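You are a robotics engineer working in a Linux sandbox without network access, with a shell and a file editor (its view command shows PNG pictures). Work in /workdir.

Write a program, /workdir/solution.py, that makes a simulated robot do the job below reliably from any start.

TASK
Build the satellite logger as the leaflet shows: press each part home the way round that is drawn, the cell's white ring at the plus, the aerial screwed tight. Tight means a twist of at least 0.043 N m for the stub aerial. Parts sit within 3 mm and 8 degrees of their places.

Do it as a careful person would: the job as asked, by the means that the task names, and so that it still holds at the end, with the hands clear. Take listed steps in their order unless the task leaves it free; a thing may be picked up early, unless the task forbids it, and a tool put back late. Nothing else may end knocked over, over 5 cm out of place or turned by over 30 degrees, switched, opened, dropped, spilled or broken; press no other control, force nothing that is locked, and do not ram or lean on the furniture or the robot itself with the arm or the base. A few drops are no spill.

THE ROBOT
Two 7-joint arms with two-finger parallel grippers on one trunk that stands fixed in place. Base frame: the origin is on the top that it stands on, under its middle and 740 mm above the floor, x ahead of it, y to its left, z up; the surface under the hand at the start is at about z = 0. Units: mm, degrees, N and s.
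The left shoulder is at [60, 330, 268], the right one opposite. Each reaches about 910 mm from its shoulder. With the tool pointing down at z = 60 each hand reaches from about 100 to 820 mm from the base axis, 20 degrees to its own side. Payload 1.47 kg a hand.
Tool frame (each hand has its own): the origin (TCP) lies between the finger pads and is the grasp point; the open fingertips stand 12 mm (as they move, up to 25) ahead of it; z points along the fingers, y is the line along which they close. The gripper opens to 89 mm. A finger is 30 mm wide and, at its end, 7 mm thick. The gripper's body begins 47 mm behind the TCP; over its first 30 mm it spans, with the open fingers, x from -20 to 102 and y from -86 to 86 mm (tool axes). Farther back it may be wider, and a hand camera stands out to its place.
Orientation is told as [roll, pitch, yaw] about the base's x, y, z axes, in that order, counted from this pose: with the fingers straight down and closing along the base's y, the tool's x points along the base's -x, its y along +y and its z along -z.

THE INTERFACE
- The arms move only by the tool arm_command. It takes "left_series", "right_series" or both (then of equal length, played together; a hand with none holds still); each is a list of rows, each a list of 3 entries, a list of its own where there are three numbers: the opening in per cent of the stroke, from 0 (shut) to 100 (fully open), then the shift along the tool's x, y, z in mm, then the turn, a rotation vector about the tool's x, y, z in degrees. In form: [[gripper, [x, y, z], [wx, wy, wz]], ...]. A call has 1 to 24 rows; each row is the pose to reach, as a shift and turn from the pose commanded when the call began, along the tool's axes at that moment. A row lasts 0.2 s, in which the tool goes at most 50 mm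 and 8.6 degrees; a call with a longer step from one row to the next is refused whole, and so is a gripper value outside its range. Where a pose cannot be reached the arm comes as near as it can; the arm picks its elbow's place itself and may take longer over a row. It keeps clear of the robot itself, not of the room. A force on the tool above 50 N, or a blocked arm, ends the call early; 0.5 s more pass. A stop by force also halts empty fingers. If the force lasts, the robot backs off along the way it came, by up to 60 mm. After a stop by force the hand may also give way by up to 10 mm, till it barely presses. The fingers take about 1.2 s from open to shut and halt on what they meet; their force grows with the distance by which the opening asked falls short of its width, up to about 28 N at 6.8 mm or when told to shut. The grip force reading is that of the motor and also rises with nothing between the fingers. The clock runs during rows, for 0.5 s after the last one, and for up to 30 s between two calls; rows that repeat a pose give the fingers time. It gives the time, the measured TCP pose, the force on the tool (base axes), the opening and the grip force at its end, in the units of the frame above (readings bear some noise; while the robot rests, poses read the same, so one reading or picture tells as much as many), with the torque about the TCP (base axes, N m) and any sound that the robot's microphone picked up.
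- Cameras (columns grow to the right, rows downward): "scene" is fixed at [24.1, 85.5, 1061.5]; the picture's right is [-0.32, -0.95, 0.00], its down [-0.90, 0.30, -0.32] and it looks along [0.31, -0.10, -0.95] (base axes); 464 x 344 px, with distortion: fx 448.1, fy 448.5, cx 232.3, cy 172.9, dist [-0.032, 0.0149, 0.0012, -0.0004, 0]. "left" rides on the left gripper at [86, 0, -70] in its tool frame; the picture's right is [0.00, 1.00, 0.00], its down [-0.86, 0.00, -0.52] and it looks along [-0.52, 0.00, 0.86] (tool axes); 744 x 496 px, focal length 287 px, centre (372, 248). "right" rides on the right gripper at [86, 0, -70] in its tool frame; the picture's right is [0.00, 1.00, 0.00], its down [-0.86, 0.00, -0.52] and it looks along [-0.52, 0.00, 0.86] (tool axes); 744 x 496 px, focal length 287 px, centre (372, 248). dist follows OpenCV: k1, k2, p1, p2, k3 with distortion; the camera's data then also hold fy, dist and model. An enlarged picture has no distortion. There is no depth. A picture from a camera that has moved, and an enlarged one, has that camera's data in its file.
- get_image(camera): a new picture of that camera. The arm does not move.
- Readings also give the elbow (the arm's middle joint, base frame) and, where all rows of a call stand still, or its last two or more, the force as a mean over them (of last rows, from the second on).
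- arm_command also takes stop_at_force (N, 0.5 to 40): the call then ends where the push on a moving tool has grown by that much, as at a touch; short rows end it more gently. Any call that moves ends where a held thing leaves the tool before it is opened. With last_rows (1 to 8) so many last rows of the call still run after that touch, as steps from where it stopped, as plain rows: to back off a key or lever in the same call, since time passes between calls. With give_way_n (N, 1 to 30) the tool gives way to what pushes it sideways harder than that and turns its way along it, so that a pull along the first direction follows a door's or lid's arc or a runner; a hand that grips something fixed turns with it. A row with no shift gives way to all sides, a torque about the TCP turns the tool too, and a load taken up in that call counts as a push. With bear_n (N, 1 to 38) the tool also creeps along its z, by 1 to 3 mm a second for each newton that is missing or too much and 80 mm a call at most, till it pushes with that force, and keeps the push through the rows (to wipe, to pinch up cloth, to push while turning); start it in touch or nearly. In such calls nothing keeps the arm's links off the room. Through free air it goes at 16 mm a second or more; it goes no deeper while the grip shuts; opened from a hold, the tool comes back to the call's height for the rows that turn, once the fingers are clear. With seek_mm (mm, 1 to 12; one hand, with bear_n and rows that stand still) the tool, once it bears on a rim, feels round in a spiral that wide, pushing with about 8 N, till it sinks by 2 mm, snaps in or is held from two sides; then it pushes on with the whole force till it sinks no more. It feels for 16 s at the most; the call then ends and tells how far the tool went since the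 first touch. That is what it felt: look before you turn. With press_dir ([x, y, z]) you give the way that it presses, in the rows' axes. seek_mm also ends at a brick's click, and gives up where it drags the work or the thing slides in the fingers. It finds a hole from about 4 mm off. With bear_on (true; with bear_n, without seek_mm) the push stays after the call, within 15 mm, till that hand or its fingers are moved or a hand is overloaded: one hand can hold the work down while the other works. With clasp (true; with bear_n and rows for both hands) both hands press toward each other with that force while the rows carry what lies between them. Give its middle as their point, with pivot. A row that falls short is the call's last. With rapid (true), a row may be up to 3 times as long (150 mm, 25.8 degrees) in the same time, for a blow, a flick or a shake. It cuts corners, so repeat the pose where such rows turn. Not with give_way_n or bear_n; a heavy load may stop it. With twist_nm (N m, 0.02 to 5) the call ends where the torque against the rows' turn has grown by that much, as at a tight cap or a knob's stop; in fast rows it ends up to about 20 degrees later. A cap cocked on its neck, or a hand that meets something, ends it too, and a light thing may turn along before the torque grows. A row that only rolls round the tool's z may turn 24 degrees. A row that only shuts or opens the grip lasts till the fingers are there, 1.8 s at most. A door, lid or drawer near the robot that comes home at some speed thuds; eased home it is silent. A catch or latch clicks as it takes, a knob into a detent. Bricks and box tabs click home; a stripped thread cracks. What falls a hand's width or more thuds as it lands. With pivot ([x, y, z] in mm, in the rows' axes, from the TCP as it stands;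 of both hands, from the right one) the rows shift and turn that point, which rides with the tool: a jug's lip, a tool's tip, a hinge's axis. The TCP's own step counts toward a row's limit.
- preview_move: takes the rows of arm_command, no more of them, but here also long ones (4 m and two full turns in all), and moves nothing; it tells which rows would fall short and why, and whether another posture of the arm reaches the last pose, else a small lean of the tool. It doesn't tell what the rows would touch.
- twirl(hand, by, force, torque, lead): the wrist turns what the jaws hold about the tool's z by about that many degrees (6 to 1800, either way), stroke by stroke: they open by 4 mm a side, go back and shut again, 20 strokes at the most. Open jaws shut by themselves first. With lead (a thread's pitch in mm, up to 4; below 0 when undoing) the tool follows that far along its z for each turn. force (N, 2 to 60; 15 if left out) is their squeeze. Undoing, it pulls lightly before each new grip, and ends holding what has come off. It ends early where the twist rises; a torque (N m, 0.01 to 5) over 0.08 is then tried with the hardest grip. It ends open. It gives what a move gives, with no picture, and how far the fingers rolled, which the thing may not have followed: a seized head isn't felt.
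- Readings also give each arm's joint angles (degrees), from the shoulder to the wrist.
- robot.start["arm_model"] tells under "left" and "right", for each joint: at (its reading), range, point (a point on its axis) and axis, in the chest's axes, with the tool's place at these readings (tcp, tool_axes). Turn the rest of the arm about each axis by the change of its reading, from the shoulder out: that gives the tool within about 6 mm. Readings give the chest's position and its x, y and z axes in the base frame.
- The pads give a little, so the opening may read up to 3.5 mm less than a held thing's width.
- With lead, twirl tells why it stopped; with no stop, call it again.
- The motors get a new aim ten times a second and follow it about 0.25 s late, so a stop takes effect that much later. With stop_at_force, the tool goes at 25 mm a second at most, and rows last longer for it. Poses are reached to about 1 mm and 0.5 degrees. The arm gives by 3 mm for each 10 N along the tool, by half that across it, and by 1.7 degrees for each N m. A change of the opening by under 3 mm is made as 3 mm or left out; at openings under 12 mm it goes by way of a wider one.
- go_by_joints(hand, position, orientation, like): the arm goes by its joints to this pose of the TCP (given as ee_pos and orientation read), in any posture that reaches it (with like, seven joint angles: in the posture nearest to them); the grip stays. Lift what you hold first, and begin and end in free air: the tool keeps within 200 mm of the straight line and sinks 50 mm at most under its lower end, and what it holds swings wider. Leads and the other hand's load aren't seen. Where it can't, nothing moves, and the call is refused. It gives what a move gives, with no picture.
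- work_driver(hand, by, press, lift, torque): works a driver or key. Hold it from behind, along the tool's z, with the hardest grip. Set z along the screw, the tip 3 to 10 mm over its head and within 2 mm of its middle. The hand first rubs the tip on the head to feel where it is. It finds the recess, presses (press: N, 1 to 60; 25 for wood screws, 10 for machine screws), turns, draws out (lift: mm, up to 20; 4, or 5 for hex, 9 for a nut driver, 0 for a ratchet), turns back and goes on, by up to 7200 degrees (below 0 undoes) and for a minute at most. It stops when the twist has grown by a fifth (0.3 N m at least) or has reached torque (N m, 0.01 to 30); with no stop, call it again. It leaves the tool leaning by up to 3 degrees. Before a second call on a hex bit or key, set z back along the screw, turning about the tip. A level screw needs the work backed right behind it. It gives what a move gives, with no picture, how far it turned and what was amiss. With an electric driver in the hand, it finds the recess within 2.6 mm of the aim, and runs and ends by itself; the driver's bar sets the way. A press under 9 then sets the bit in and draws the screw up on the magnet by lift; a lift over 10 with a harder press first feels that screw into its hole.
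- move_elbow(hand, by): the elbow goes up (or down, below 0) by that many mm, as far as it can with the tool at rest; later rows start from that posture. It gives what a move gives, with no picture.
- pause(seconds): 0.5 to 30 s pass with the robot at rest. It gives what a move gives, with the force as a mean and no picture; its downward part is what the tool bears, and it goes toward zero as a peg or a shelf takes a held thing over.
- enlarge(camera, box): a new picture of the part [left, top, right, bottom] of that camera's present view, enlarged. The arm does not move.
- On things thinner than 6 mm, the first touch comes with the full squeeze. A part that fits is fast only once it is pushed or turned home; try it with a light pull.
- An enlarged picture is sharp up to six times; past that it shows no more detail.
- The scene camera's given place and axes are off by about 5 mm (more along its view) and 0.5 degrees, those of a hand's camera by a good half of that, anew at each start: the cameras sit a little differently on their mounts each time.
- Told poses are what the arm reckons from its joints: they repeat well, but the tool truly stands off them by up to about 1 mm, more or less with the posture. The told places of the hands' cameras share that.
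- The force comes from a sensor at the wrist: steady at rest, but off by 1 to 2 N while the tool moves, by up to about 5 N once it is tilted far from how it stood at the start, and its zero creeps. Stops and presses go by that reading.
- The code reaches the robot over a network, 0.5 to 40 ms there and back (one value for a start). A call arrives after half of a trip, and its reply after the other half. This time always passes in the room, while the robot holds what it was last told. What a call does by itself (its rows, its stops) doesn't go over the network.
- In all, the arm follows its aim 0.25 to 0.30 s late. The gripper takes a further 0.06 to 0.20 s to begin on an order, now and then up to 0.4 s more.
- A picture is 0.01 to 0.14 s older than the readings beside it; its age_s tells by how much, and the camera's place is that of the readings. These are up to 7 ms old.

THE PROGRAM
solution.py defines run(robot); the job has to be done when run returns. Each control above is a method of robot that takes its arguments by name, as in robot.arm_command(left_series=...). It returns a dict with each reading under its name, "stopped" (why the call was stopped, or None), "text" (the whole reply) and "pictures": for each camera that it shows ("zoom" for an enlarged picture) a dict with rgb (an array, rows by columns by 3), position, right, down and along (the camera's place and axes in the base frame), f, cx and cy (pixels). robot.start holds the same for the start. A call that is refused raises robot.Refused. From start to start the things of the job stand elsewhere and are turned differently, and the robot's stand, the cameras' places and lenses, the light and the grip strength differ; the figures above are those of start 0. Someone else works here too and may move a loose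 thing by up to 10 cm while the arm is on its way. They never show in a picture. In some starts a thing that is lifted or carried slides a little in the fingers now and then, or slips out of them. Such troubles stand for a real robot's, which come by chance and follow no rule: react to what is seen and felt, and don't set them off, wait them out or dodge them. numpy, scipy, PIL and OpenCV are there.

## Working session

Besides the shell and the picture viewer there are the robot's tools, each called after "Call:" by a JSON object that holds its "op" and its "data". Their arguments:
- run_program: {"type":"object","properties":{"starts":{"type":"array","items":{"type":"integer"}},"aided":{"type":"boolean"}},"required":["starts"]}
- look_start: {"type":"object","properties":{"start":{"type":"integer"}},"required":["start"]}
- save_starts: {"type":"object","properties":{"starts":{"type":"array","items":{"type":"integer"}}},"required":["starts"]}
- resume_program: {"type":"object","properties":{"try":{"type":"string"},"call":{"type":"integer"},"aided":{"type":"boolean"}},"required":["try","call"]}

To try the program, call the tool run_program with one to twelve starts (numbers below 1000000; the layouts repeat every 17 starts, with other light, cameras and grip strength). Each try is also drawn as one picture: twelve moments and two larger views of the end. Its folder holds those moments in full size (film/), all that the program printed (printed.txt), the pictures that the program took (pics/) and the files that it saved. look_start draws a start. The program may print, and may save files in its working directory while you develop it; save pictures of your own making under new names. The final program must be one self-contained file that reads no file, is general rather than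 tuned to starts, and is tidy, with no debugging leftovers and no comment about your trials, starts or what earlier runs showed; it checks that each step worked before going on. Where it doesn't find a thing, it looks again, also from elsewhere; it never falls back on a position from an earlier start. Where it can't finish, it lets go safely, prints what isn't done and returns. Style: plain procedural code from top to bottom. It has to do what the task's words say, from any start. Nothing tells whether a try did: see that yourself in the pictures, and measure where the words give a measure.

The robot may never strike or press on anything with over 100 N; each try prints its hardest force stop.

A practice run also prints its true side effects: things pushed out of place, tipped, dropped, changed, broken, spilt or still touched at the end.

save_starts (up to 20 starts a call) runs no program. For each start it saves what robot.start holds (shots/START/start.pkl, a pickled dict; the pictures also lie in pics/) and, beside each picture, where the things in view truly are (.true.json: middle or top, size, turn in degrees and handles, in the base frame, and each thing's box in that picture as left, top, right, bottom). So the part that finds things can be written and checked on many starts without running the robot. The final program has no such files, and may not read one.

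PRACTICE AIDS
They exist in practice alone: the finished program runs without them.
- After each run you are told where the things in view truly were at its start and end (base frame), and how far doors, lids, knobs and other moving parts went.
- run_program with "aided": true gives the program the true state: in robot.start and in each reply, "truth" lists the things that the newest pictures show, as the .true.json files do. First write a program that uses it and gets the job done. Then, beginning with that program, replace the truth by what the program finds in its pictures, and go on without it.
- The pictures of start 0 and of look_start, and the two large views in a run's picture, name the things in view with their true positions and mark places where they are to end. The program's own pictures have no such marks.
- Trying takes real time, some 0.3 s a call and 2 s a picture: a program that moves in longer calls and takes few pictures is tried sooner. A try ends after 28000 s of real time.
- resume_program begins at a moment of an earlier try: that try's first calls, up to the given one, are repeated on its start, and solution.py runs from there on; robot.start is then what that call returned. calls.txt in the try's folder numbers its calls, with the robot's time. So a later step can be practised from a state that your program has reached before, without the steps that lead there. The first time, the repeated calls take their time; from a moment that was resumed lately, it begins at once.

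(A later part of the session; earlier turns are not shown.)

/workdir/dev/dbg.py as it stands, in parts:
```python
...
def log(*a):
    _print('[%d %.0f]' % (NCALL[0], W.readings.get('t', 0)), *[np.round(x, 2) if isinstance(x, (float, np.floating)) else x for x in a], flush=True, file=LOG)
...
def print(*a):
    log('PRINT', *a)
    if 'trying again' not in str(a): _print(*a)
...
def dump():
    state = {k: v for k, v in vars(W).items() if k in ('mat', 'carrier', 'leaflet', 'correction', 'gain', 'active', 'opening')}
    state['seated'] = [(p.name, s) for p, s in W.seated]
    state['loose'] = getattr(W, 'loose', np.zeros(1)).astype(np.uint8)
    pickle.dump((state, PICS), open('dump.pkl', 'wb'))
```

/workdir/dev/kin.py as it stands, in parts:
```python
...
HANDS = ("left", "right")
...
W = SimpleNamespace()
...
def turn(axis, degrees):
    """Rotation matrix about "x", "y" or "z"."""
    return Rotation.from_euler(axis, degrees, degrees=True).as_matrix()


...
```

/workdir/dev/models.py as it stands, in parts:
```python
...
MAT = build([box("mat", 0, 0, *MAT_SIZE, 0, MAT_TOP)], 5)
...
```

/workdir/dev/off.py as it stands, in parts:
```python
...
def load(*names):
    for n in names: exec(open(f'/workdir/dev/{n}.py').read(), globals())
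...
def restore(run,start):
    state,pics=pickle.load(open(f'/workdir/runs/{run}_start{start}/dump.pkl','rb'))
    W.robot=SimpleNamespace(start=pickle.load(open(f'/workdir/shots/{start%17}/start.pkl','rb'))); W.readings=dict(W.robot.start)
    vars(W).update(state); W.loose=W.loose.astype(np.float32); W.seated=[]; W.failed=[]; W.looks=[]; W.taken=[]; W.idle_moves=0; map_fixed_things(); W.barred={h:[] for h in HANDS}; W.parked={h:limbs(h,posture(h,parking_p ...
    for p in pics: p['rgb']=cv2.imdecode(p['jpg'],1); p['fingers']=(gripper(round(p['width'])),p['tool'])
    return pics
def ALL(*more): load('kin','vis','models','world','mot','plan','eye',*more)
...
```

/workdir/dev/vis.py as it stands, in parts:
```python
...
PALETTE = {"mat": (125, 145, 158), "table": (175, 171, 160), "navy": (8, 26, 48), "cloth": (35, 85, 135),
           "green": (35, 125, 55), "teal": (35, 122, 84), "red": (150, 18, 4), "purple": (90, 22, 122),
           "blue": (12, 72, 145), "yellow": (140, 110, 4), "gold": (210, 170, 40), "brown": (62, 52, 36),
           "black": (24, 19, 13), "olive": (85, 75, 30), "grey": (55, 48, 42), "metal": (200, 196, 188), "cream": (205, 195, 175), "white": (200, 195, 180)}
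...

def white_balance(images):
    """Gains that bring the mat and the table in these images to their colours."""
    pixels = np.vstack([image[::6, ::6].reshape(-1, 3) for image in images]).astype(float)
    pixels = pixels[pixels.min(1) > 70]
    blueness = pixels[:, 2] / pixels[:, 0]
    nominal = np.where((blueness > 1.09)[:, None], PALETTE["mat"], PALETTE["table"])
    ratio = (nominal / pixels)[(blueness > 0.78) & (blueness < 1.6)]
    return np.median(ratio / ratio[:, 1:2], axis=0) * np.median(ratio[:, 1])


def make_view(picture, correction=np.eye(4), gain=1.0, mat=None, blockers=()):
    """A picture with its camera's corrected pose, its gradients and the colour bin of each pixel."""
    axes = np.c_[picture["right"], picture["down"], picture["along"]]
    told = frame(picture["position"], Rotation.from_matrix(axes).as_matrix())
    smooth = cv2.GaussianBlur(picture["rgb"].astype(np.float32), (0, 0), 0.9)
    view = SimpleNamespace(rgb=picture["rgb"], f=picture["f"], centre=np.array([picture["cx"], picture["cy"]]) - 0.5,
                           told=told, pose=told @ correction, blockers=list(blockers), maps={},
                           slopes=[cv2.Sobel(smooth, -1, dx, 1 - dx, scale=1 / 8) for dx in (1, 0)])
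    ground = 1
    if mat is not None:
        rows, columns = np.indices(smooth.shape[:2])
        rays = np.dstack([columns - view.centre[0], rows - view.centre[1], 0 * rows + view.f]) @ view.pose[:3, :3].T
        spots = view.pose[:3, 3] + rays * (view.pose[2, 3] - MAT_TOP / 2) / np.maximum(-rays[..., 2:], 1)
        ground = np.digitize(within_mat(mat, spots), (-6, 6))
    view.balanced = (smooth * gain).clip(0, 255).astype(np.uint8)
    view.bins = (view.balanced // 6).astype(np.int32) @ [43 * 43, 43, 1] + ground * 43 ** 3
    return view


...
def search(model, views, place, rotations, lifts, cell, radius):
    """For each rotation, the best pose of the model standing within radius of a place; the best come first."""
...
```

```bash
cd /workdir && python3 - <<'E'
s=open('dev/vis.py').read()
a=s.index('def white_balance'); b=s.index('def make_view')
s=s[:a]+'''def white_balance(images):
    """Gains that bring the table and the mat in these images to their colours; under any cast the mat is bluer by a fixed step."""
    pixels = np.vstack([image[::6, ::6].reshape(-1, 3) for image in images]).astype(float)
    pixels = pixels[(pixels.min(1) > 50) & (pixels.max(1) < 250)]
    blueness = np.log(pixels[:, 2] / pixels[:, 0])
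    groups = ([np.abs(blueness - level - step) < 0.05 for step in (0, 0.32)] for level in np.arange(-0.9, 0.7, 0.01))
    table, mat = max(groups, key=lambda pair: pair[0].sum() * pair[1].sum())
    ratio = np.vstack([PALETTE["table"] / pixels[table], PALETTE["mat"] / pixels[mat]])
    return np.median(ratio / ratio[:, 1:2], axis=0) * np.median(ratio[:, 1])


'''+s[b:]
open('dev/vis.py','w').write(s)
E
cat > tmp/a6.py <<'E'
exec(open('dev/off.py').read()); ALL('find')
import json,glob
ims=[];G=[]
for s in list(range(20))+list(range(100,140)):
    st=pickle.load(open(f'shots/{s}/start.pkl','rb')); P=st['pictures']
    g={c:white_balance([P[c]['rgb']]) for c in P}
    view = make_view(P['scene'], gain=g['scene'])
    sc,T=search(MAT, [view], np.array([330.0, 0, 0]), [turn("z", yaw) for yaw in range(-16, 17, 2)], (0,), 5, 260)[0]
    tr=json.load(open(f'shots/{s}/pics/000_scene.true.json')); tr=tr if isinstance(tr,list) else tr.get('things',tr)
    m=[t for t in tr if 'work board' in t['name']][0]; c=m.get('centre',m.get('middle'))
    err=T[:2,3]-c[:2]
    ex=[(c_,np.round(v,2)) for c_,v in g.items() if abs(np.log(v[0]/v[2]))>0.25 or v[1]>1.6 or v[1]<0.85]
    G+=[(s,c_,*v) for c_,v in g.items()]
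    if ex or np.abs(err).max()>15 or sc<40000: print(s,round(sc),err.round(),ex)
pickle.dump(G,open('tmp/gains.pkl','wb'))
for run,s in (('026',19),('031',20),('031',17)):
    pics=restore(run,s); print(s,[white_balance([p['rgb'] for p in pics[:8] if p['hand']==h]) for h in HANDS],W.gain)
E
sleep 45; python3 tmp/a6.py
```

```text
Traceback (most recent call last):
  File "/workdir/tmp/a6.py", line 10, in <module>
    m=[t for t in tr if 'work board' in t['name']][0]; c=m.get('centre',m.get('middle'))
      ~~~~~~~~~~~~~~~~~~~~~~~~~~~~~~~~~~~~~~~~~~~~^^^
IndexError: list index out of range
```

```bash
cd /workdir && ls && ls dev tmp && wc -l dev/*.py && cat tmp/mk.py tmp/s.sh
```

```text
dev
pics
runs
shots
solution.py
start0
tmp
dev:
base.py
carr.py
close.py
data.py
dbg.py
eye.py
find.py
grip.py
job.py
kin.py
leaf.py
models.py
mot.py
mot0.py
off.py
plan.py
res.py
sheet.py
t1.py
t10.py
t11.py
t12.py
t13.py
t2.py
t3.py
t4.py
t5.py
t6.py
t7.py
t8.py
t9.py
vis.py
world.py

tmp:
a.png
a1.py
a2.py
a3.py
a4.py
a5.py
a6.py
b.png
c.png
c1.pkl
c1.py
c2.pkl
c2.py
c3.py
c4.pkl
c4.py
cal.py
coll_rows.pkl
f0.py
f1.py
f2.py
f3.py
f3_0.pkl
f3_1.pkl
f4.py
f5.py
f6.py
handeye.pkl
k.py
lc.py
mk.py
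mk7.py
o.png
o0.txt
o1.txt
p0.py
p1.py
p2.py
p3.py
p4.py
p5.py
p5_0.pkl
p5_1.pkl
q1.py
q2.py
r0.py
r1.py
r2.py
r3.py
r4.py
r5.py
r6.py
s.sh
s0.py
sc0.png
sc1.png
w0.py
w1.py
w2.py
w3.py
w4.py
x.py
    42 dev/base.py
    19 dev/carr.py
    18 dev/close.py
     7 dev/data.py
    37 dev/dbg.py
   193 dev/eye.py
   129 dev/find.py
    17 dev/grip.py
   252 dev/job.py
   120 dev/kin.py
    17 dev/leaf.py
   104 dev/models.py
   186 dev/mot.py
    61 dev/mot0.py
    67 dev/off.py
   173 dev/plan.py
    14 dev/res.py
    34 dev/sheet.py
    28 dev/t1.py
    26 dev/t10.py
    11 dev/t11.py
    37 dev/t12.py
    38 dev/t13.py
    28 dev/t2.py
    11 dev/t3.py
    44 dev/t4.py
    24 dev/t5.py
    40 dev/t6.py
    49 dev/t7.py
   132 dev/t8.py
    16 dev/t9.py
   333 dev/vis.py
    96 dev/world.py
  2403 total
import sys, pickle, numpy as np
args=sys.argv[1:]; state=''
if args and args[0].startswith('runs/'):
    name,_,done=args.pop(0).partition(':')
    st=pickle.load(open(f'/workdir/{name}/dump.pkl','rb'))[0]; st.pop('loose'); st.pop('seated',0); st.pop('parked',0)
    np.set_printoptions(precision=6,threshold=100000)
    state='\narray=np.array\nSTATE='+repr(st)+f'\nDONE={done or 0}\n'
names=['kin','vis','models','world','mot','plan','eye']+args
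open('/workdir/solution.py','w').write(''.join(open(f'/workdir/dev/{n}.py').read() for n in names)+state)
#!/bin/bash
# summary of runs: tmp/s.sh 030
for d in /workdir/runs/$1_start${2:-*}; do echo "== $d"; grep -E "PRINT|enter |DONE|stopped|twists|survey" $d/log.txt | sed -E 's/ +/ /g; s/; trying again//; s/PRINT //' | cut -c1-150 | awk '/DONE/{printf " DONE\n"; next} {printf "%s | ", $0} END{print ""}'; done
```

```bash
cd /workdir && cat dev/kin.py dev/vis.py dev/models.py
```

```text
import numpy as np
import cv2
from functools import cache
from itertools import product
from types import SimpleNamespace
from scipy.fft import irfft2, next_fast_len, rfft2
from scipy.ndimage import gaussian_filter
from scipy.optimize import least_squares
from scipy.spatial import ConvexHull
from scipy.spatial.distance import cdist
from scipy.spatial.transform import Rotation

HANDS = ("left", "right")
SIDE = {"left": 1, "right": -1}
W = SimpleNamespace()


def frame(position=(0, 0, 0), rotation=None):
    T = np.eye(4)
    T[:3, 3] = position
    if rotation is not None:
        T[:3, :3] = rotation
    return T


def turn(axis, degrees):
    """Rotation matrix about "x", "y" or "z"."""
    return Rotation.from_euler(axis, degrees, degrees=True).as_matrix()


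def apply(T, points):
    return np.asarray(points, float) @ T[:3, :3].T + T[:3, 3]


def shifted(T, shift):
    return frame(T[:3, 3] + shift, T[:3, :3])


def nudge(T, step):
    """T moved in its own axes by three shifts (mm) and a rotation vector (rad)."""
    return T @ frame(step[:3], Rotation.from_rotvec(step[3:]).as_matrix())


def step_between(A, B):
    D = np.linalg.inv(A) @ B
    return np.r_[D[:3, 3], Rotation.from_matrix(D[:3, :3]).as_rotvec()]


def angle_between(a, b):
    return np.degrees(np.arctan2(np.linalg.norm(np.cross(a, b)), np.dot(a, b)))


UP = np.array([0.0, 0.0, 1.0])
DOWN = np.diag([-1.0, 1.0, -1.0])


def pointing_down(position, yaw):
    return frame(position, turn("z", yaw) @ DOWN)


def call(name, **arguments):
    reply = getattr(W.robot, name)(**arguments)
    W.readings.update(reply)
    W.snapped |= "snap" in reply["text"]
    return reply


def tool(hand):
    angles = W.readings[hand + "_orientation"]
    return frame(W.readings[hand + "_ee_pos"], turn("xyz", angles) @ DOWN)


def joints(hand):
    return np.array(W.readings[hand + "_joint angles"], float)


def forward(hand, q):
    """Tool pose, Jacobian and the joints' places at these joint angles."""
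    model = W.robot.start["arm_model"][hand]
    T = frame(W.robot.start["chest position"])
    points, axes = [], []
    for point, axis, change in zip(model["point"], model["axis"], np.radians(q - model["at"])):
        points.append(apply(T, point))
        axes.append(T[:3, :3] @ axis)
        R = cv2.Rodrigues(np.array(axis) / np.linalg.norm(axis) * change)[0]
        T = T @ frame(point - R @ point, R)
    u, _, vt = np.linalg.svd(np.array(model["tool_axes"]).T)
    T = T @ frame(model["tcp"], u @ vt)
    return T, np.hstack([np.cross(axes, T[:3, 3] - points), axes]).T, np.array(points)


def inverse(hand, T, q):
    """Joint angles for a tool pose with the elbow up, found from q; None if out of reach."""
    q = np.array(q, float)
    scale = np.array([1, 1, 1, 300, 300, 300])
    for _ in range(40):
        now, J, _ = forward(hand, q)
        spin = cv2.Rodrigues(T[:3, :3] @ now[:3, :3].T)[0].ravel()
        error = np.r_[np.r_[T[:3, 3] - now[:3, 3], spin] * scale, -np.radians(q[2]) * 300]
        if np.linalg.norm(error) < 0.5:
            return q
        J = np.vstack([J * scale[:, None], np.eye(7)[2] * 300])
        step = np.degrees(np.linalg.solve(J.T @ J + 100 * np.eye(7), J.T @ error))
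        q += step * min(1, 25 / np.abs(step).max())
    return None


def bearing(hand, position):
    return np.degrees(np.arctan2(position[1] - 330 * SIDE[hand], position[0] - 60))


def posture(hand, T):
    """The natural joint angles for a tool pose; None if out of reach."""
    azimuth = bearing(hand, T[:3, 3])
    level = Rotation.align_vectors([[0, 0, -1]], [T[:3, 2]])[0].as_matrix() @ T[:3, 0]
    wrist = SIDE[hand] * (np.degrees(np.arctan2(level[1], level[0])) - azimuth)
    q = inverse(hand, T, [-SIDE[hand] * azimuth, 0, 0, 120, 0, 60, wrist])
    if q is not None:
        q[6] = (q[6] + 180) % 360 - 180
    return q


# ---------------------------------------------------------------- solid models

def box(colour, x, y, width, depth, low, high, rim=None, sides=4, taper=1.0):
    """An upright box; rim is the colour of its sides where that differs."""
    return SimpleNamespace(colour=colour, rim=rim or colour, sides=sides, taper=taper,
                           middle=np.array([x, y, (low + high) / 2]), half=np.array([width, depth, high - low]) / 2)


def rod(colour, x, y, diameter, low, high, rim=None, taper=1.0):
    return box(colour, x, y, diameter, diameter, low, high, rim, 24, taper)


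def corners_of(solid):
    """The lower and the upper corners of a solid."""
    angles = np.arange(solid.sides) * 2 * np.pi / solid.sides
    ring = np.array([[1, -1], [1, 1], [-1, 1], [-1, -1]]) if solid.sides == 4 else np.c_[np.cos(angles), np.sin(angles)]
    return [solid.middle + solid.half * np.c_[ring * scale, np.full(solid.sides, z)] for scale, z in ((1, -1), (solid.taper, 1))]


def unit(vectors):
    return vectors / (np.linalg.norm(vectors, axis=-1, keepdims=True) + 1e-12)


def spread(length, spacing):
    count = max(1, int(round(length / spacing)))
    return (np.arange(count) + 0.5) / count


def build(solids, spacing):
    """A model: the planes of each solid, and sample points along the edges and on the faces.

    An edge row holds the point, the direction, the normals of both faces and their colour numbers.
    A face row holds the point, the normal, the area and the colour number.
    """
    planes, edges, faces = [], [], []
    for index, solid in enumerate(solids):
        cap, rim, height = 2 * index, 2 * index + 1, 2 * solid.half[2]
        lower, upper = corners_of(solid)
        normals = unit(np.cross(np.roll(lower, -1, axis=0) - lower, upper - lower))
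        planes.append((np.vstack([normals, UP, -UP]), np.r_[(normals * lower).sum(1), upper[0, 2], -lower[0, 2]] - 0.01))
        for k, normal in enumerate(normals):
            following = (k + 1) % solid.sides
            for ring, out in ((upper, UP), (lower, -UP)):
                run = ring[following] - ring[k]
                edges += [np.r_[ring[k] + t * run, unit(run), normal, out, rim, cap] for t in spread(np.linalg.norm(run), spacing)]
            if height > 1:
                rise, length = upper[k] - lower[k], np.linalg.norm(run)
                edges += [np.r_[lower[k] + t * rise, unit(rise), normal, normals[k - 1], rim, rim] for t in spread(height, spacing)]
                spots = [lower[k] + t * rise + s * run * (1 + t * (solid.taper - 1))
                         for s in spread(length, 2 * spacing) for t in spread(height, 2 * spacing)]
                faces += [np.r_[spot, normal, length * height / len(spots), rim] for spot in spots]
        xs, ys = (2 * spread(2 * half, 2 * spacing) - 1 for half in solid.half[:2])
        for scale, z in ((1, -1), (solid.taper, 1)):
            area = 4 * solid.half[0] * solid.half[1] * scale ** 2 / len(xs) / len(ys)
            faces += [np.r_[solid.middle + solid.half * (x * scale, y * scale, z), z * UP, area, cap]
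                      for x in xs for y in ys if solid.sides == 4 or np.hypot(x, y) < 1]
    corners = np.vstack([ring for solid in solids for ring in corners_of(solid)])
    model = SimpleNamespace(solids=solids, planes=planes, edges=np.array(edges), faces=np.array(faces),
                            colours=np.array([(solid.colour, solid.rim) for solid in solids]).ravel(),
                            hull=corners[ConvexHull(corners).vertices])
    model.faces = model.faces[~hidden(model, model.faces[:, :3], model.faces[:, :3] + 0.3 * model.faces[:, 3:6])]
    return model


def hidden(model, points, eye):
    """Which of the points a solid of the model hides from the eye."""
    result = np.zeros(len(points), bool)
    for normal, offset in model.planes:
        rate = (eye - points) @ normal.T
        rate[np.abs(rate) < 1e-9] = 1e-9
        t = (offset - points @ normal.T) / rate
        enter = np.where(rate < 0, t, 0).max(1).clip(0)
        result |= np.where(rate > 0, t, 1).min(1).clip(None, 1) > enter
    return result


# ---------------------------------------------------------------- pictures

def project(view, points):
    """Array positions (column, row) and depths of points in the base frame."""
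    local = (points - view.pose[:3, 3]) @ view.pose[:3, :3]
    depth = np.maximum(local[..., 2], 1e-3)
    return view.f * local[..., :2] / depth[..., None] + view.centre, depth


def inside(view, pixels, margin=0):
    rows, columns = view.rgb.shape[:2]
    return (pixels >= margin).all(-1) & (pixels[..., 0] <= columns - 1 - margin) & (pixels[..., 1] <= rows - 1 - margin)


def sample(image, pixels, mode=cv2.INTER_LINEAR):
    return cv2.remap(image, pixels.astype(np.float32), None, mode, borderMode=cv2.BORDER_REPLICATE)


def blocked(view, points, blockers):
    """Which of the points other things (pairs of model and pose) hide in the view."""
    result = np.zeros(len(points), bool)
    for model, T in blockers:
        back = np.linalg.inv(T)
        result |= hidden(model, apply(back, points), apply(back, view.pose[:3, 3]))
    return result


def edge_offsets(model, T, view, reach, blockers):
    """How far the picture's edges lie from the outlines of the model's colours, in mm across the view."""
    eye = apply(np.linalg.inv(T), view.pose[:3, 3])
    edges = model.edges
    first, second = (((eye - edges[:, :3]) * edges[:, k:k + 3]).sum(1) > 0 for k in (6, 9))
    colours = model.colours[edges[:, 12:14].astype(int)]
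    pixels, depth = project(view, apply(T, edges[:, :3]))
    keep = (first != second) | (first & (colours[:, 0] != colours[:, 1]))
    keep &= inside(view, pixels, 3 + reach * view.f / np.median(depth))
    keep[keep] = ~hidden(model, edges[keep, :3], eye) & ~blocked(view, apply(T, edges[keep, :3]), view.blockers + blockers)
    if not keep.any():
        return None
    edges, second, colours = edges[keep], second[keep], np.where(second, colours[:, 1], colours[:, 0])[keep]
    normals = unit(np.cross(edges[:, 3:6], eye - edges[:, :3]))
    outward = (normals * np.where(second[:, None], edges[:, 6:9], edges[:, 9:12])).sum(1)
    normals = (normals * np.sign(outward)[:, None]) @ T[:3, :3].T
    points, steps = apply(T, edges[:, :3]), np.linspace(-1.25, 1.25, 31) * reach
    lines = points[:, None] + steps[:, None] * normals[:, None]
    pixels = project(view, lines)[0]
    way = unit(pixels[:, -1:] - pixels[:, :1])
    slope = sample(view.slopes[0], pixels) * way[..., :1] + sample(view.slopes[1], pixels) * way[..., 1:]
    strength, fitting = np.sqrt((slope ** 2).mean(2)), np.ones(lines.shape[:2])
    for colour in set(colours):
        rows, aside = colours == colour, 0.6 * normals[colours == colour, None]
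        if colour in SHADE:
            strength[rows] = (-SHADE[colour] * slope[rows].mean(2)).clip(0)
        else:
            fitting[rows] += (lookup(view, colour, lines[rows] - aside) - lookup(view, colour, lines[rows] + aside)).clip(-0.7)
    left, peak, right = strength[:, :-2], strength[:, 1:-1], strength[:, 2:]
    merit = np.sqrt(peak) * ((peak > left) & (peak >= right)) * (fitting * np.exp(-(steps / reach) ** 2))[:, 1:-1]
    rows, best = np.arange(len(edges)), merit.argmax(1)
    left, peak, right = left[rows, best], peak[rows, best], right[rows, best]
    fine = (right - left) / np.maximum(2 * (2 * peak - left - right), 1e-6)
    offsets = steps[1:-1][best] + fine.clip(-0.5, 0.5) * (steps[1] - steps[0])
    weights = (merit.max(1) > 0) * peak ** 2 / (peak ** 2 + 9)
    return SimpleNamespace(edges=edges, points=points, normals=normals, offsets=offsets, weights=weights)


def moved(T, step, axes):
    """T shifted, and turned about its own origin, along the given axes."""
    return frame(T[:3, 3] + axes @ step[:3], Rotation.from_rotvec(axes @ step[3:6]).as_matrix() @ T[:3, :3])


def refine(model, T, views, reaches, freedom=(20, 20, 20, 30, 30, 30), axes=np.eye(3), blockers=(), prior=None):
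    """Pose at which the model's outlines lie on the edges in the views, and the share of them that do.

    freedom is how far (mm, degrees) the pose is expected to differ from the prior along the axes.
    All outlines may also swell or shrink a little together, and each of several views may shift
    a little by itself, as the arm's readings do.
    """
    prior = T if prior is None else prior
    stiffness = 1 / np.r_[freedom[:3], np.radians(freedom[3:]), 0.06, [0.3 if len(views) > 1 else 1e-3] * 3 * len(views)] ** 2
    drift, share = np.zeros((len(views), 3)), 0.0
    for reach in reaches:
        blocks, offsets, weights = [], [], []
        for k, view in enumerate(views):
            found = edge_offsets(model, shifted(T, drift[k]), view, reach, list(blockers))
            if found:
                block = np.zeros((len(found.offsets), len(stiffness)))
                block[:, :3] = found.normals @ axes
                block[:, 3:6] = np.cross(found.points - T[:3, 3], found.normals) @ axes
                block[:, 6] = 1
                block[:, 7 + 3 * k:10 + 3 * k] = found.normals
                blocks.append(block)
                offsets.append(found.offsets)
                weights.append(found.weights)
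        if not blocks:
            return T, 0.0
        J, offsets, weights = np.vstack(blocks), np.concatenate(offsets), np.concatenate(weights)
        spin = Rotation.from_matrix(T[:3, :3] @ prior[:3, :3].T).as_rotvec()
        so_far = np.r_[(T[:3, 3] - prior[:3, 3]) @ axes, spin @ axes, 0, drift.ravel()]
        step = np.zeros(len(stiffness))
        for width in (0.7, 0.5, 0.35, 0.25, 0.25):
            w = weights / (1 + ((offsets - J @ step) / (width * reach)) ** 2) ** 2 / max(0.4, reach / 2) ** 2
            step = np.linalg.solve((J.T * w) @ J + np.diag(stiffness), (J.T * w) @ offsets - stiffness * so_far)
        T, drift = moved(T, step, axes), drift + step[7:].reshape(-1, 3)
        share = float(np.mean(weights * (np.abs(offsets - J @ step) < 0.4 * reach)))
    return T, share


SHADE = {"white": 1, "silk": 1, "black": -1}
PALETTE = {"mat": (125, 145, 158), "table": (175, 171, 160), "navy": (8, 26, 48), "cloth": (35, 85, 135),
           "green": (35, 125, 55), "teal": (35, 122, 84), "red": (150, 18, 4), "purple": (90, 22, 122),
           "blue": (12, 72, 145), "yellow": (140, 110, 4), "gold": (210, 170, 40), "brown": (62, 52, 36),
           "black": (24, 19, 13), "olive": (85, 75, 30), "grey": (55, 48, 42), "metal": (200, 196, 188), "cream": (205, 195, 175), "white": (200, 195, 180)}


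def colour_tables():
    """For each colour, how much (-1 to 1) a pixel value speaks for it: over the table, over either, over the mat."""
    density = {}
    for name, rgb in PALETTE.items():
        matt = name in ("mat", "table")
        shade, glare = np.meshgrid(np.linspace(0.3, 1.5, 49), np.r_[0, np.geomspace(0.002, 0.02 if matt else 0.35, 30)])
        weight = np.exp(-((shade - 0.95) / 0.45) ** 2) * np.where(glare == 0, 25, 1)
        pixels = 255 * ((shade[..., None] * rgb / 255) ** 2.2 + glare[..., None]).clip(0, 0.999) ** (1 / 2.2)
        counts = np.histogramdd(pixels.reshape(-1, 3), 43, [(0, 258)] * 3, weights=weight.ravel())[0]
        density[name] = gaussian_filter(counts / counts.sum(), 0.9 if matt else 1.3).ravel()
    for name in ("teal", "brown", "blue"):
        density[name] = 0.65 * density[name] + 0.25 * density["metal"] + 0.05 * (density["gold"] + density["black"])
    density["olive"] = 0.8 * density["olive"] + 0.1 * (density["table"] + density["black"])
    density["glass"] = 0.6 * density["black"] + 0.2 * (density["grey"] + density["metal"])
    density["mirror"] = (density["metal"] + density["mat"] + density["table"]) / 3
    anything = 1 / 43 ** 3
    floor = np.array([share * density["mat"] + (1 - share) * density["table"] for share in (0.02, 0.5, 0.98)])
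    tables = {"floor": np.tanh(np.log((floor + 0.01 * anything) / (2 * anything + 0.5 * density["black"])))}
    for name, own in density.items():
        rest = 0.15 * anything + sum(0.08 * density[other] for other in ("black", "navy", "cloth") if other != name)
        rest = rest + (floor if name != "mat" else 0 * floor + density["table"] + anything)
        tables[name] = (own - rest) / (own + rest)
    return {name: table.astype(np.float32).ravel() for name, table in tables.items()}


TABLES = colour_tables()


def white_balance(images):
    """Gains that bring the table and the mat in these images to their colours; under any cast the mat is bluer by a fixed step."""
    pixels = np.vstack([image[::6, ::6].reshape(-1, 3) for image in images]).astype(float)
    pixels = pixels[(pixels.min(1) > 50) & (pixels.max(1) < 250)]
    blueness = np.log(pixels[:, 2] / pixels[:, 0])
    groups = ([np.abs(blueness - level - step) < 0.05 for step in (0, 0.32)] for level in np.arange(-0.9, 0.7, 0.01))
    table, mat = max(groups, key=lambda pair: pair[0].sum() * pair[1].sum())
    ratio = np.vstack([PALETTE["table"] / pixels[table], PALETTE["mat"] / pixels[mat]])
    return np.median(ratio / ratio[:, 1:2], axis=0) * np.median(ratio[:, 1])


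def make_view(picture, correction=np.eye(4), gain=1.0, mat=None, blockers=()):
    """A picture with its camera's corrected pose, its gradients and the colour bin of each pixel."""
    axes = np.c_[picture["right"], picture["down"], picture["along"]]
    told = frame(picture["position"], Rotation.from_matrix(axes).as_matrix())
    smooth = cv2.GaussianBlur(picture["rgb"].astype(np.float32), (0, 0), 0.9)
    view = SimpleNamespace(rgb=picture["rgb"], f=picture["f"], centre=np.array([picture["cx"], picture["cy"]]) - 0.5,
                           told=told, pose=told @ correction, blockers=list(blockers), maps={},
                           slopes=[cv2.Sobel(smooth, -1, dx, 1 - dx, scale=1 / 8) for dx in (1, 0)])
    ground = 1
    if mat is not None:
        rows, columns = np.indices(smooth.shape[:2])
        rays = np.dstack([columns - view.centre[0], rows - view.centre[1], 0 * rows + view.f]) @ view.pose[:3, :3].T
        spots = view.pose[:3, 3] + rays * (view.pose[2, 3] - MAT_TOP / 2) / np.maximum(-rays[..., 2:], 1)
        ground = np.digitize(within_mat(mat, spots), (-6, 6))
    view.balanced = (smooth * gain).clip(0, 255).astype(np.uint8)
    view.bins = (view.balanced // 6).astype(np.int32) @ [43 * 43, 43, 1] + ground * 43 ** 3
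    return view


def within_mat(mat, points):
    """How far (mm) the points lie inside the mat's outline."""
    return (np.array(MAT_SIZE) / 2 - np.abs(apply(np.linalg.inv(mat), points)[..., :2])).min(-1)


def likeness(view, colour):
    """Image of how much each pixel speaks for the colour."""
    if colour not in view.maps:
        view.maps[colour] = TABLES[colour][view.bins]
    return view.maps[colour]


def lookup(view, colour, points):
    """The likeness at the places of a 2-D array of points; 0 outside the picture."""
    pixels = project(view, points)[0].clip(-9, 2000).astype(np.float32)
    return cv2.remap(likeness(view, colour), pixels, None, cv2.INTER_LINEAR)


# ---------------------------------------------------------------- finding a model's pose

def visible_faces(model, T, view):
    """For each colour, the model's face points that the view shows and the areas that they cover in it."""
    eye = apply(np.linalg.inv(T), view.pose[:3, 3])
    faces = model.faces[model.faces[:, 3:6] @ eye > 0]
    faces = faces[~hidden(model, faces[:, :3], eye) & ~blocked(view, apply(T, faces[:, :3]), view.blockers)]
    colours = model.colours[faces[:, 7].astype(int)]
    areas = faces[:, 6] * (faces[:, 3:6] @ eye) / np.linalg.norm(eye)
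    return [(colour, faces[colours == colour], areas[colours == colour]) for colour in sorted(set(colours) & set(TABLES))]


def agreement(model, poses, views):
    """For each of some poses near the first, the area (mm2) of the model whose colours the views confirm."""
    poses, score = np.array(poses), np.zeros(len(poses))
    for view in views:
        sight = unit(np.einsum("kji,kj->ki", poses[:, :3, :3], view.pose[:3, 3] - poses[:, :3, 3]))
        for colour, faces, _ in visible_faces(model, poses[0], view):
            points = faces[:, :3] @ poses[:, :3, :3].transpose(0, 2, 1) + poses[:, None, :3, 3]
            score += (lookup(view, colour, points) * (sight @ faces[:, 3:6].T).clip(0)) @ faces[:, 6]
    return score / len(views)


def search(model, views, place, rotations, lifts, cell, radius):
    """For each rotation, the best pose of the model standing within radius of a place; the best come first."""
    size = next_fast_len(int(2 * (radius + np.ptp(model.hull, axis=0).max() * 0.7) / cell), real=True)
    plane = place[2] + np.mean(lifts) + np.ptp(model.hull[:, 2]) / 2
    steps = ((np.arange(3 * size) - 1) / 3 - size // 2) * cell
    grid = np.dstack(np.broadcast_arrays(place[0] + steps[:, None], place[1] + steps[None], plane))
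    spectra = [{colour: rfft2(cv2.resize(lookup(view, colour, grid), (size, size), interpolation=cv2.INTER_AREA))
                for colour in set(model.colours) & set(TABLES)} for view in views]
    waves = np.dstack(np.meshgrid(np.fft.fftfreq(size), np.fft.rfftfreq(size), indexing="ij"))
    rays = np.array([(place[0], place[1], plane) - view.pose[:3, 3] for view in views])
    parallax = np.array([[np.exp(-2j * np.pi * waves @ ray[:2] / ray[2] * lift / cell) for ray in rays] for lift in lifts])
    shifts = (np.arange(size) - size // 2) * cell
    outside = np.hypot(shifts[:, None], shifts[None]) > radius
    found = []
    for R in rotations:
        hull = model.hull @ R.T
        T = frame(place - np.r_[hull[:, :2].mean(0), hull[:, 2].min()], R)
        products = np.zeros(parallax.shape[1:], complex)
        for product, view, spectrum in zip(products, views, spectra):
            eye = view.pose[:3, 3]
            for colour, faces, areas in visible_faces(model, T, view):
                ray = apply(T, faces[:, :3]) - eye
                cells = np.round((eye[:2] + ray[:, :2] * (plane - eye[2]) / ray[:, 2:] - place[:2]) / cell).astype(int) % size
                product += spectrum[colour] * rfft2(np.bincount(cells @ [size, 1], areas, size * size).reshape(size, size)).conj()
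        scores = np.where(outside, -np.inf, irfft2((parallax * products).sum(1), (size, size)))
        k, i, j = np.unravel_index(scores.argmax(), scores.shape)
        found.append((scores.max() / len(views), shifted(T, [shifts[i], shifts[j], lifts[k]])))
    return sorted(found, key=lambda entry: -entry[0])


def polish(model, T, views, scatter, rounds=6):
    """The pose near T whose colours agree best, by rounds of random trials; scatter is in mm and degrees."""
    random, scatter = np.random.default_rng(0), np.r_[scatter[:3], np.radians(scatter[3:])]
    for _ in range(rounds):
        steps = random.normal(size=(120, 6)) * scatter
        steps[0] = 0
        poses = np.tile(T, (len(steps), 1, 1))
        poses[:, :3, :3] = Rotation.from_rotvec(steps[:, 3:]).as_matrix() @ T[:3, :3]
        poses[:, :3, 3] += steps[:, :3]
        best = steps[np.argsort(-agreement(model, poses, views))[:12]]
        T, scatter = moved(T, best.mean(0), np.eye(3)), 0.3 * scatter + 0.7 * np.sqrt((best ** 2).mean(0))
    return T


# ---------------------------------------------------------------- the kit

MAT_SIZE = (280, 780)
MAT_TOP = 8.0
BOARD_TOP = 31.5
SOCKET_TOP = 9.1
# module: its place on the carrier, the size of its circuit board and the size of its socket
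MODULES = {"receiver": (-30, 23, 28, 34, 23.8, 9.4), "controller": (-82, 25, 21, 52, 9.4, 44.2),
           "radio": (66, 7, 22, 32, 9.4, 26.4), "sensor": (20, 13, 17.8, 22, 16.2, 9.4),
           "display": (-22, -39, 35.3, 33.4, 28.9, 9.4), "memory": (-82, -43, 24, 30, 21.3, 9.4),
           "charger": (82, -45, 19.7, 24.3, 18.7, 9.4), "encoder": (32, -41, 22, 30, 9.4, 21.3)}


def carrier_solids():
    solids = [box("navy", 0, 0, 250, 158, -1.6, -0.03, "olive")]
    for x, y, width, depth, socket_width, socket_depth in MODULES.values():
        width, depth = np.ceil([width, depth]) + 1.7
        solids.append(box("white", x, y, socket_width, socket_depth, 0, SOCKET_TOP))
        for s in (-0.5, 0.5):
            solids += [box("silk", x + s * width, y, 0.7, depth, -0.03, 0.03), box("silk", x, y + s * depth, width, 0.7, -0.03, 0.03)]
    solids += [box("green", x, 65, 19.5, 12.7, 0, SOCKET_TOP) for x in (-112, -66)]
    solids += [box("gold", 104, 21, 9.8, 9.8, 0, 7), rod("gold", 104, 21, 6.4, 7, 13.5), box("grey", 42, 59, 72.6, 25, 0, 2.5)]
    for s in (-1, 1):
        solids.append(box("grey", 42 + 35.4 * s, 59, 1.8, 25, 2.5, 19))
        solids += [box("grey", 42 + 26.2 * s, 59 + y, 16.6, 1.5, 2.5, 14.7) for y in (-11.7, 11.7)]
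    return solids


def module_solids(name, colour, fittings, thickness=1.6):
    _, _, width, depth, socket_width, socket_depth = MODULES[name]
    return [box(colour, 0, 0, width, depth, 0, thickness, "olive"),
            box("black", 0, 0, socket_width - 4.2, socket_depth - 4.2, -8.3, 0)] + fittings


def part_solids():
    return {
        "terminal": [box("green", 0, 0, 16.9, 12.8, 0, 12.9), box("green", 0, 0, 15.1, 8, -7.5, 0),
                     *[rod("metal", x, 1.55, 3.9, 12.9, 13) for x in (-5.1, 0, 5.1)],
                     *[box("black", x, -6.45, 3.3, 0.1, 2.6, 7.4) for x in (-5.1, 0, 5.1)]],
        "cell": [rod("purple", 0, 0, 18.4, -32.2, 24.5), rod("cream", 0, 0, 18.4, 24.5, 31.8)],
        "receiver": module_solids("receiver", "cream", [
            box("black", 0, 2, 22, 22, 1.6, 4, "mirror"), box("cream", 0, 2, 18, 18, 4, 8, "black")]),
        "controller": module_solids("controller", "teal", [
            box("metal", 0, 24.1, 8.2, 6.7, 1.1, 4), rod("black", 0, -1.7, 7, 1.1, 2)], 1.1),
        "radio": module_solids("radio", "red", [box("metal", 0, 4.5, 16, 18, 1.6, 4.5, "red")]),
        "sensor": module_solids("sensor", "brown", [
            box("gold", 7.6, 5.2, 2.4, 10, 1.6, 1.7), box("gold", -7.6, -4.6, 2.4, 10, 1.6, 1.7),
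            box("gold", 3.2, 7.7, 3.4, 3.4, 1.6, 1.7), box("gold", -3.4, 9.3, 3, 1.5, 1.6, 1.7),
            box("gold", -3, -4.3, 1.5, 3, 1.6, 1.7)]),
        "display": module_solids("display", "blue", [
            box("glass", 0, -0.6, 34.2, 23.5, 0.9, 2.7), box("olive", 0.3, -14, 12.5, 3.4, 0.9, 1.5)], 0.9),
        "memory": module_solids("memory", "purple", [
            box("metal", 0, 5, 15, 15, 1.6, 3.6, "purple"), box("black", 0, -7, 6, 3.5, 1.6, 2.8),
            box("black", 0, 13.7, 11, 2.4, 1.6, 2.8)]),
        "charger": module_solids("charger", "teal", [
            box("metal", 0, -9.2, 6.6, 5.7, 1.6, 4.2), box("black", 4.3, 4.7, 3.6, 5, 1.6, 3)]),
        "encoder": module_solids("encoder", "yellow", [
            box("metal", 0, 0, 12, 13, 1.6, 7.6), rod("metal", 0, 0, 9.5, 7.6, 11), rod("metal", 0, 0, 6, 11, 23),
            box("black", 0, 10.5, 13, 4.8, 1.6, 5.5)]),
        "knob": [rod("mirror", 0, 0, 15.5, 0, 15.9), rod("black", 0, 0, 13.6, 15.9, 16)],
        "aerial": [rod("gold", 0, 0, 12.4, 0, 9.2), rod("black", 0, 0, 12.2, 9.2, 28), rod("black", 0, 0, 12, 27, 52.5, taper=0.66)]}


def gripper_solids(opening):
    """The pads, the backs of the fingers, and then the rest of the hand, in the tool's frame."""
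    tip, gap = fingertip(opening), opening / 2
    return ([box("black", 0, s * (gap + 3.5), 31, 7, tip - 39, tip) for s in (-1, 1)]
            + [box("black", 0, s * (gap + 10), 16, 6, tip - 39, tip - 6) for s in (-1, 1)]
            + [box("black", 0, s * (gap + 19), 32, 30, -60, tip - 35) for s in (-1, 1)]
            + [box("black", 4, 0, 54, max(110, opening + 104), -82, -36), box("black", -8, 0, 104, 110, -150, -80),
               box("black", 92, 0, 40, 34, -110, -78), box("black", 94, 0, 22, 34, -78, -64)])


def fingertip(opening):
    """How far the fingertips stand ahead of the TCP."""
    return np.sqrt(55 ** 2 - (opening / 2 - 8.9) ** 2) - 29.4


MAT = build([box("mat", 0, 0, *MAT_SIZE, 0, MAT_TOP)], 5)
CARRIER = build(carrier_solids(), 1.2)
CARRIER_ROUGH = build([solid for solid in carrier_solids() if solid.colour != "silk"], 2.5)
CARRIER_FITTINGS = build(CARRIER_ROUGH.solids[1:], 20)
CARRIER_FOOT = build([box("black", 0, 0, 266, 172, -BOARD_TOP, -8)], 20)


def make_part(name, solids, held_by=0):
    """A part's model; it is gripped by one of its solids."""
    part = build(solids, 0.7)
    part.name, part.rough, part.grip, part.round = name, build(solids, 1.2), solids[held_by], solids[0].sides > 4
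    part.size = np.ptp(part.hull, axis=0).max()
    part.middle = np.average([solid.middle for solid in solids], axis=0, weights=[solid.half.prod() for solid in solids])
    return part


PARTS = {name: make_part(name, solids, int(name == "aerial")) for name, solids in part_solids().items()}
CUP = build([rod("black", 0, 0, 26.3, 0, 7.3)], 5)
AERIAL_IN_CUP = make_part("aerial", PARTS["aerial"].solids + CUP.solids)
# The leaflet's steps: the part, its seat on the carrier, and how far it goes in from its first touch.
STEPS = ([("terminal", frame([x, 65, 9.8]), 7) for x in (-112, -66)]
         + [("cell", frame([42, 59, 12], turn("y", 90)), 10)]
         + [(name, frame([*MODULES[name][:2], 10.6]), 6.8) for name in MODULES]
         + [("knob", frame([*MODULES["encoder"][:2], 22.2]), 9.5), ("aerial", frame([104, 21, 7]), 7.5)])
```

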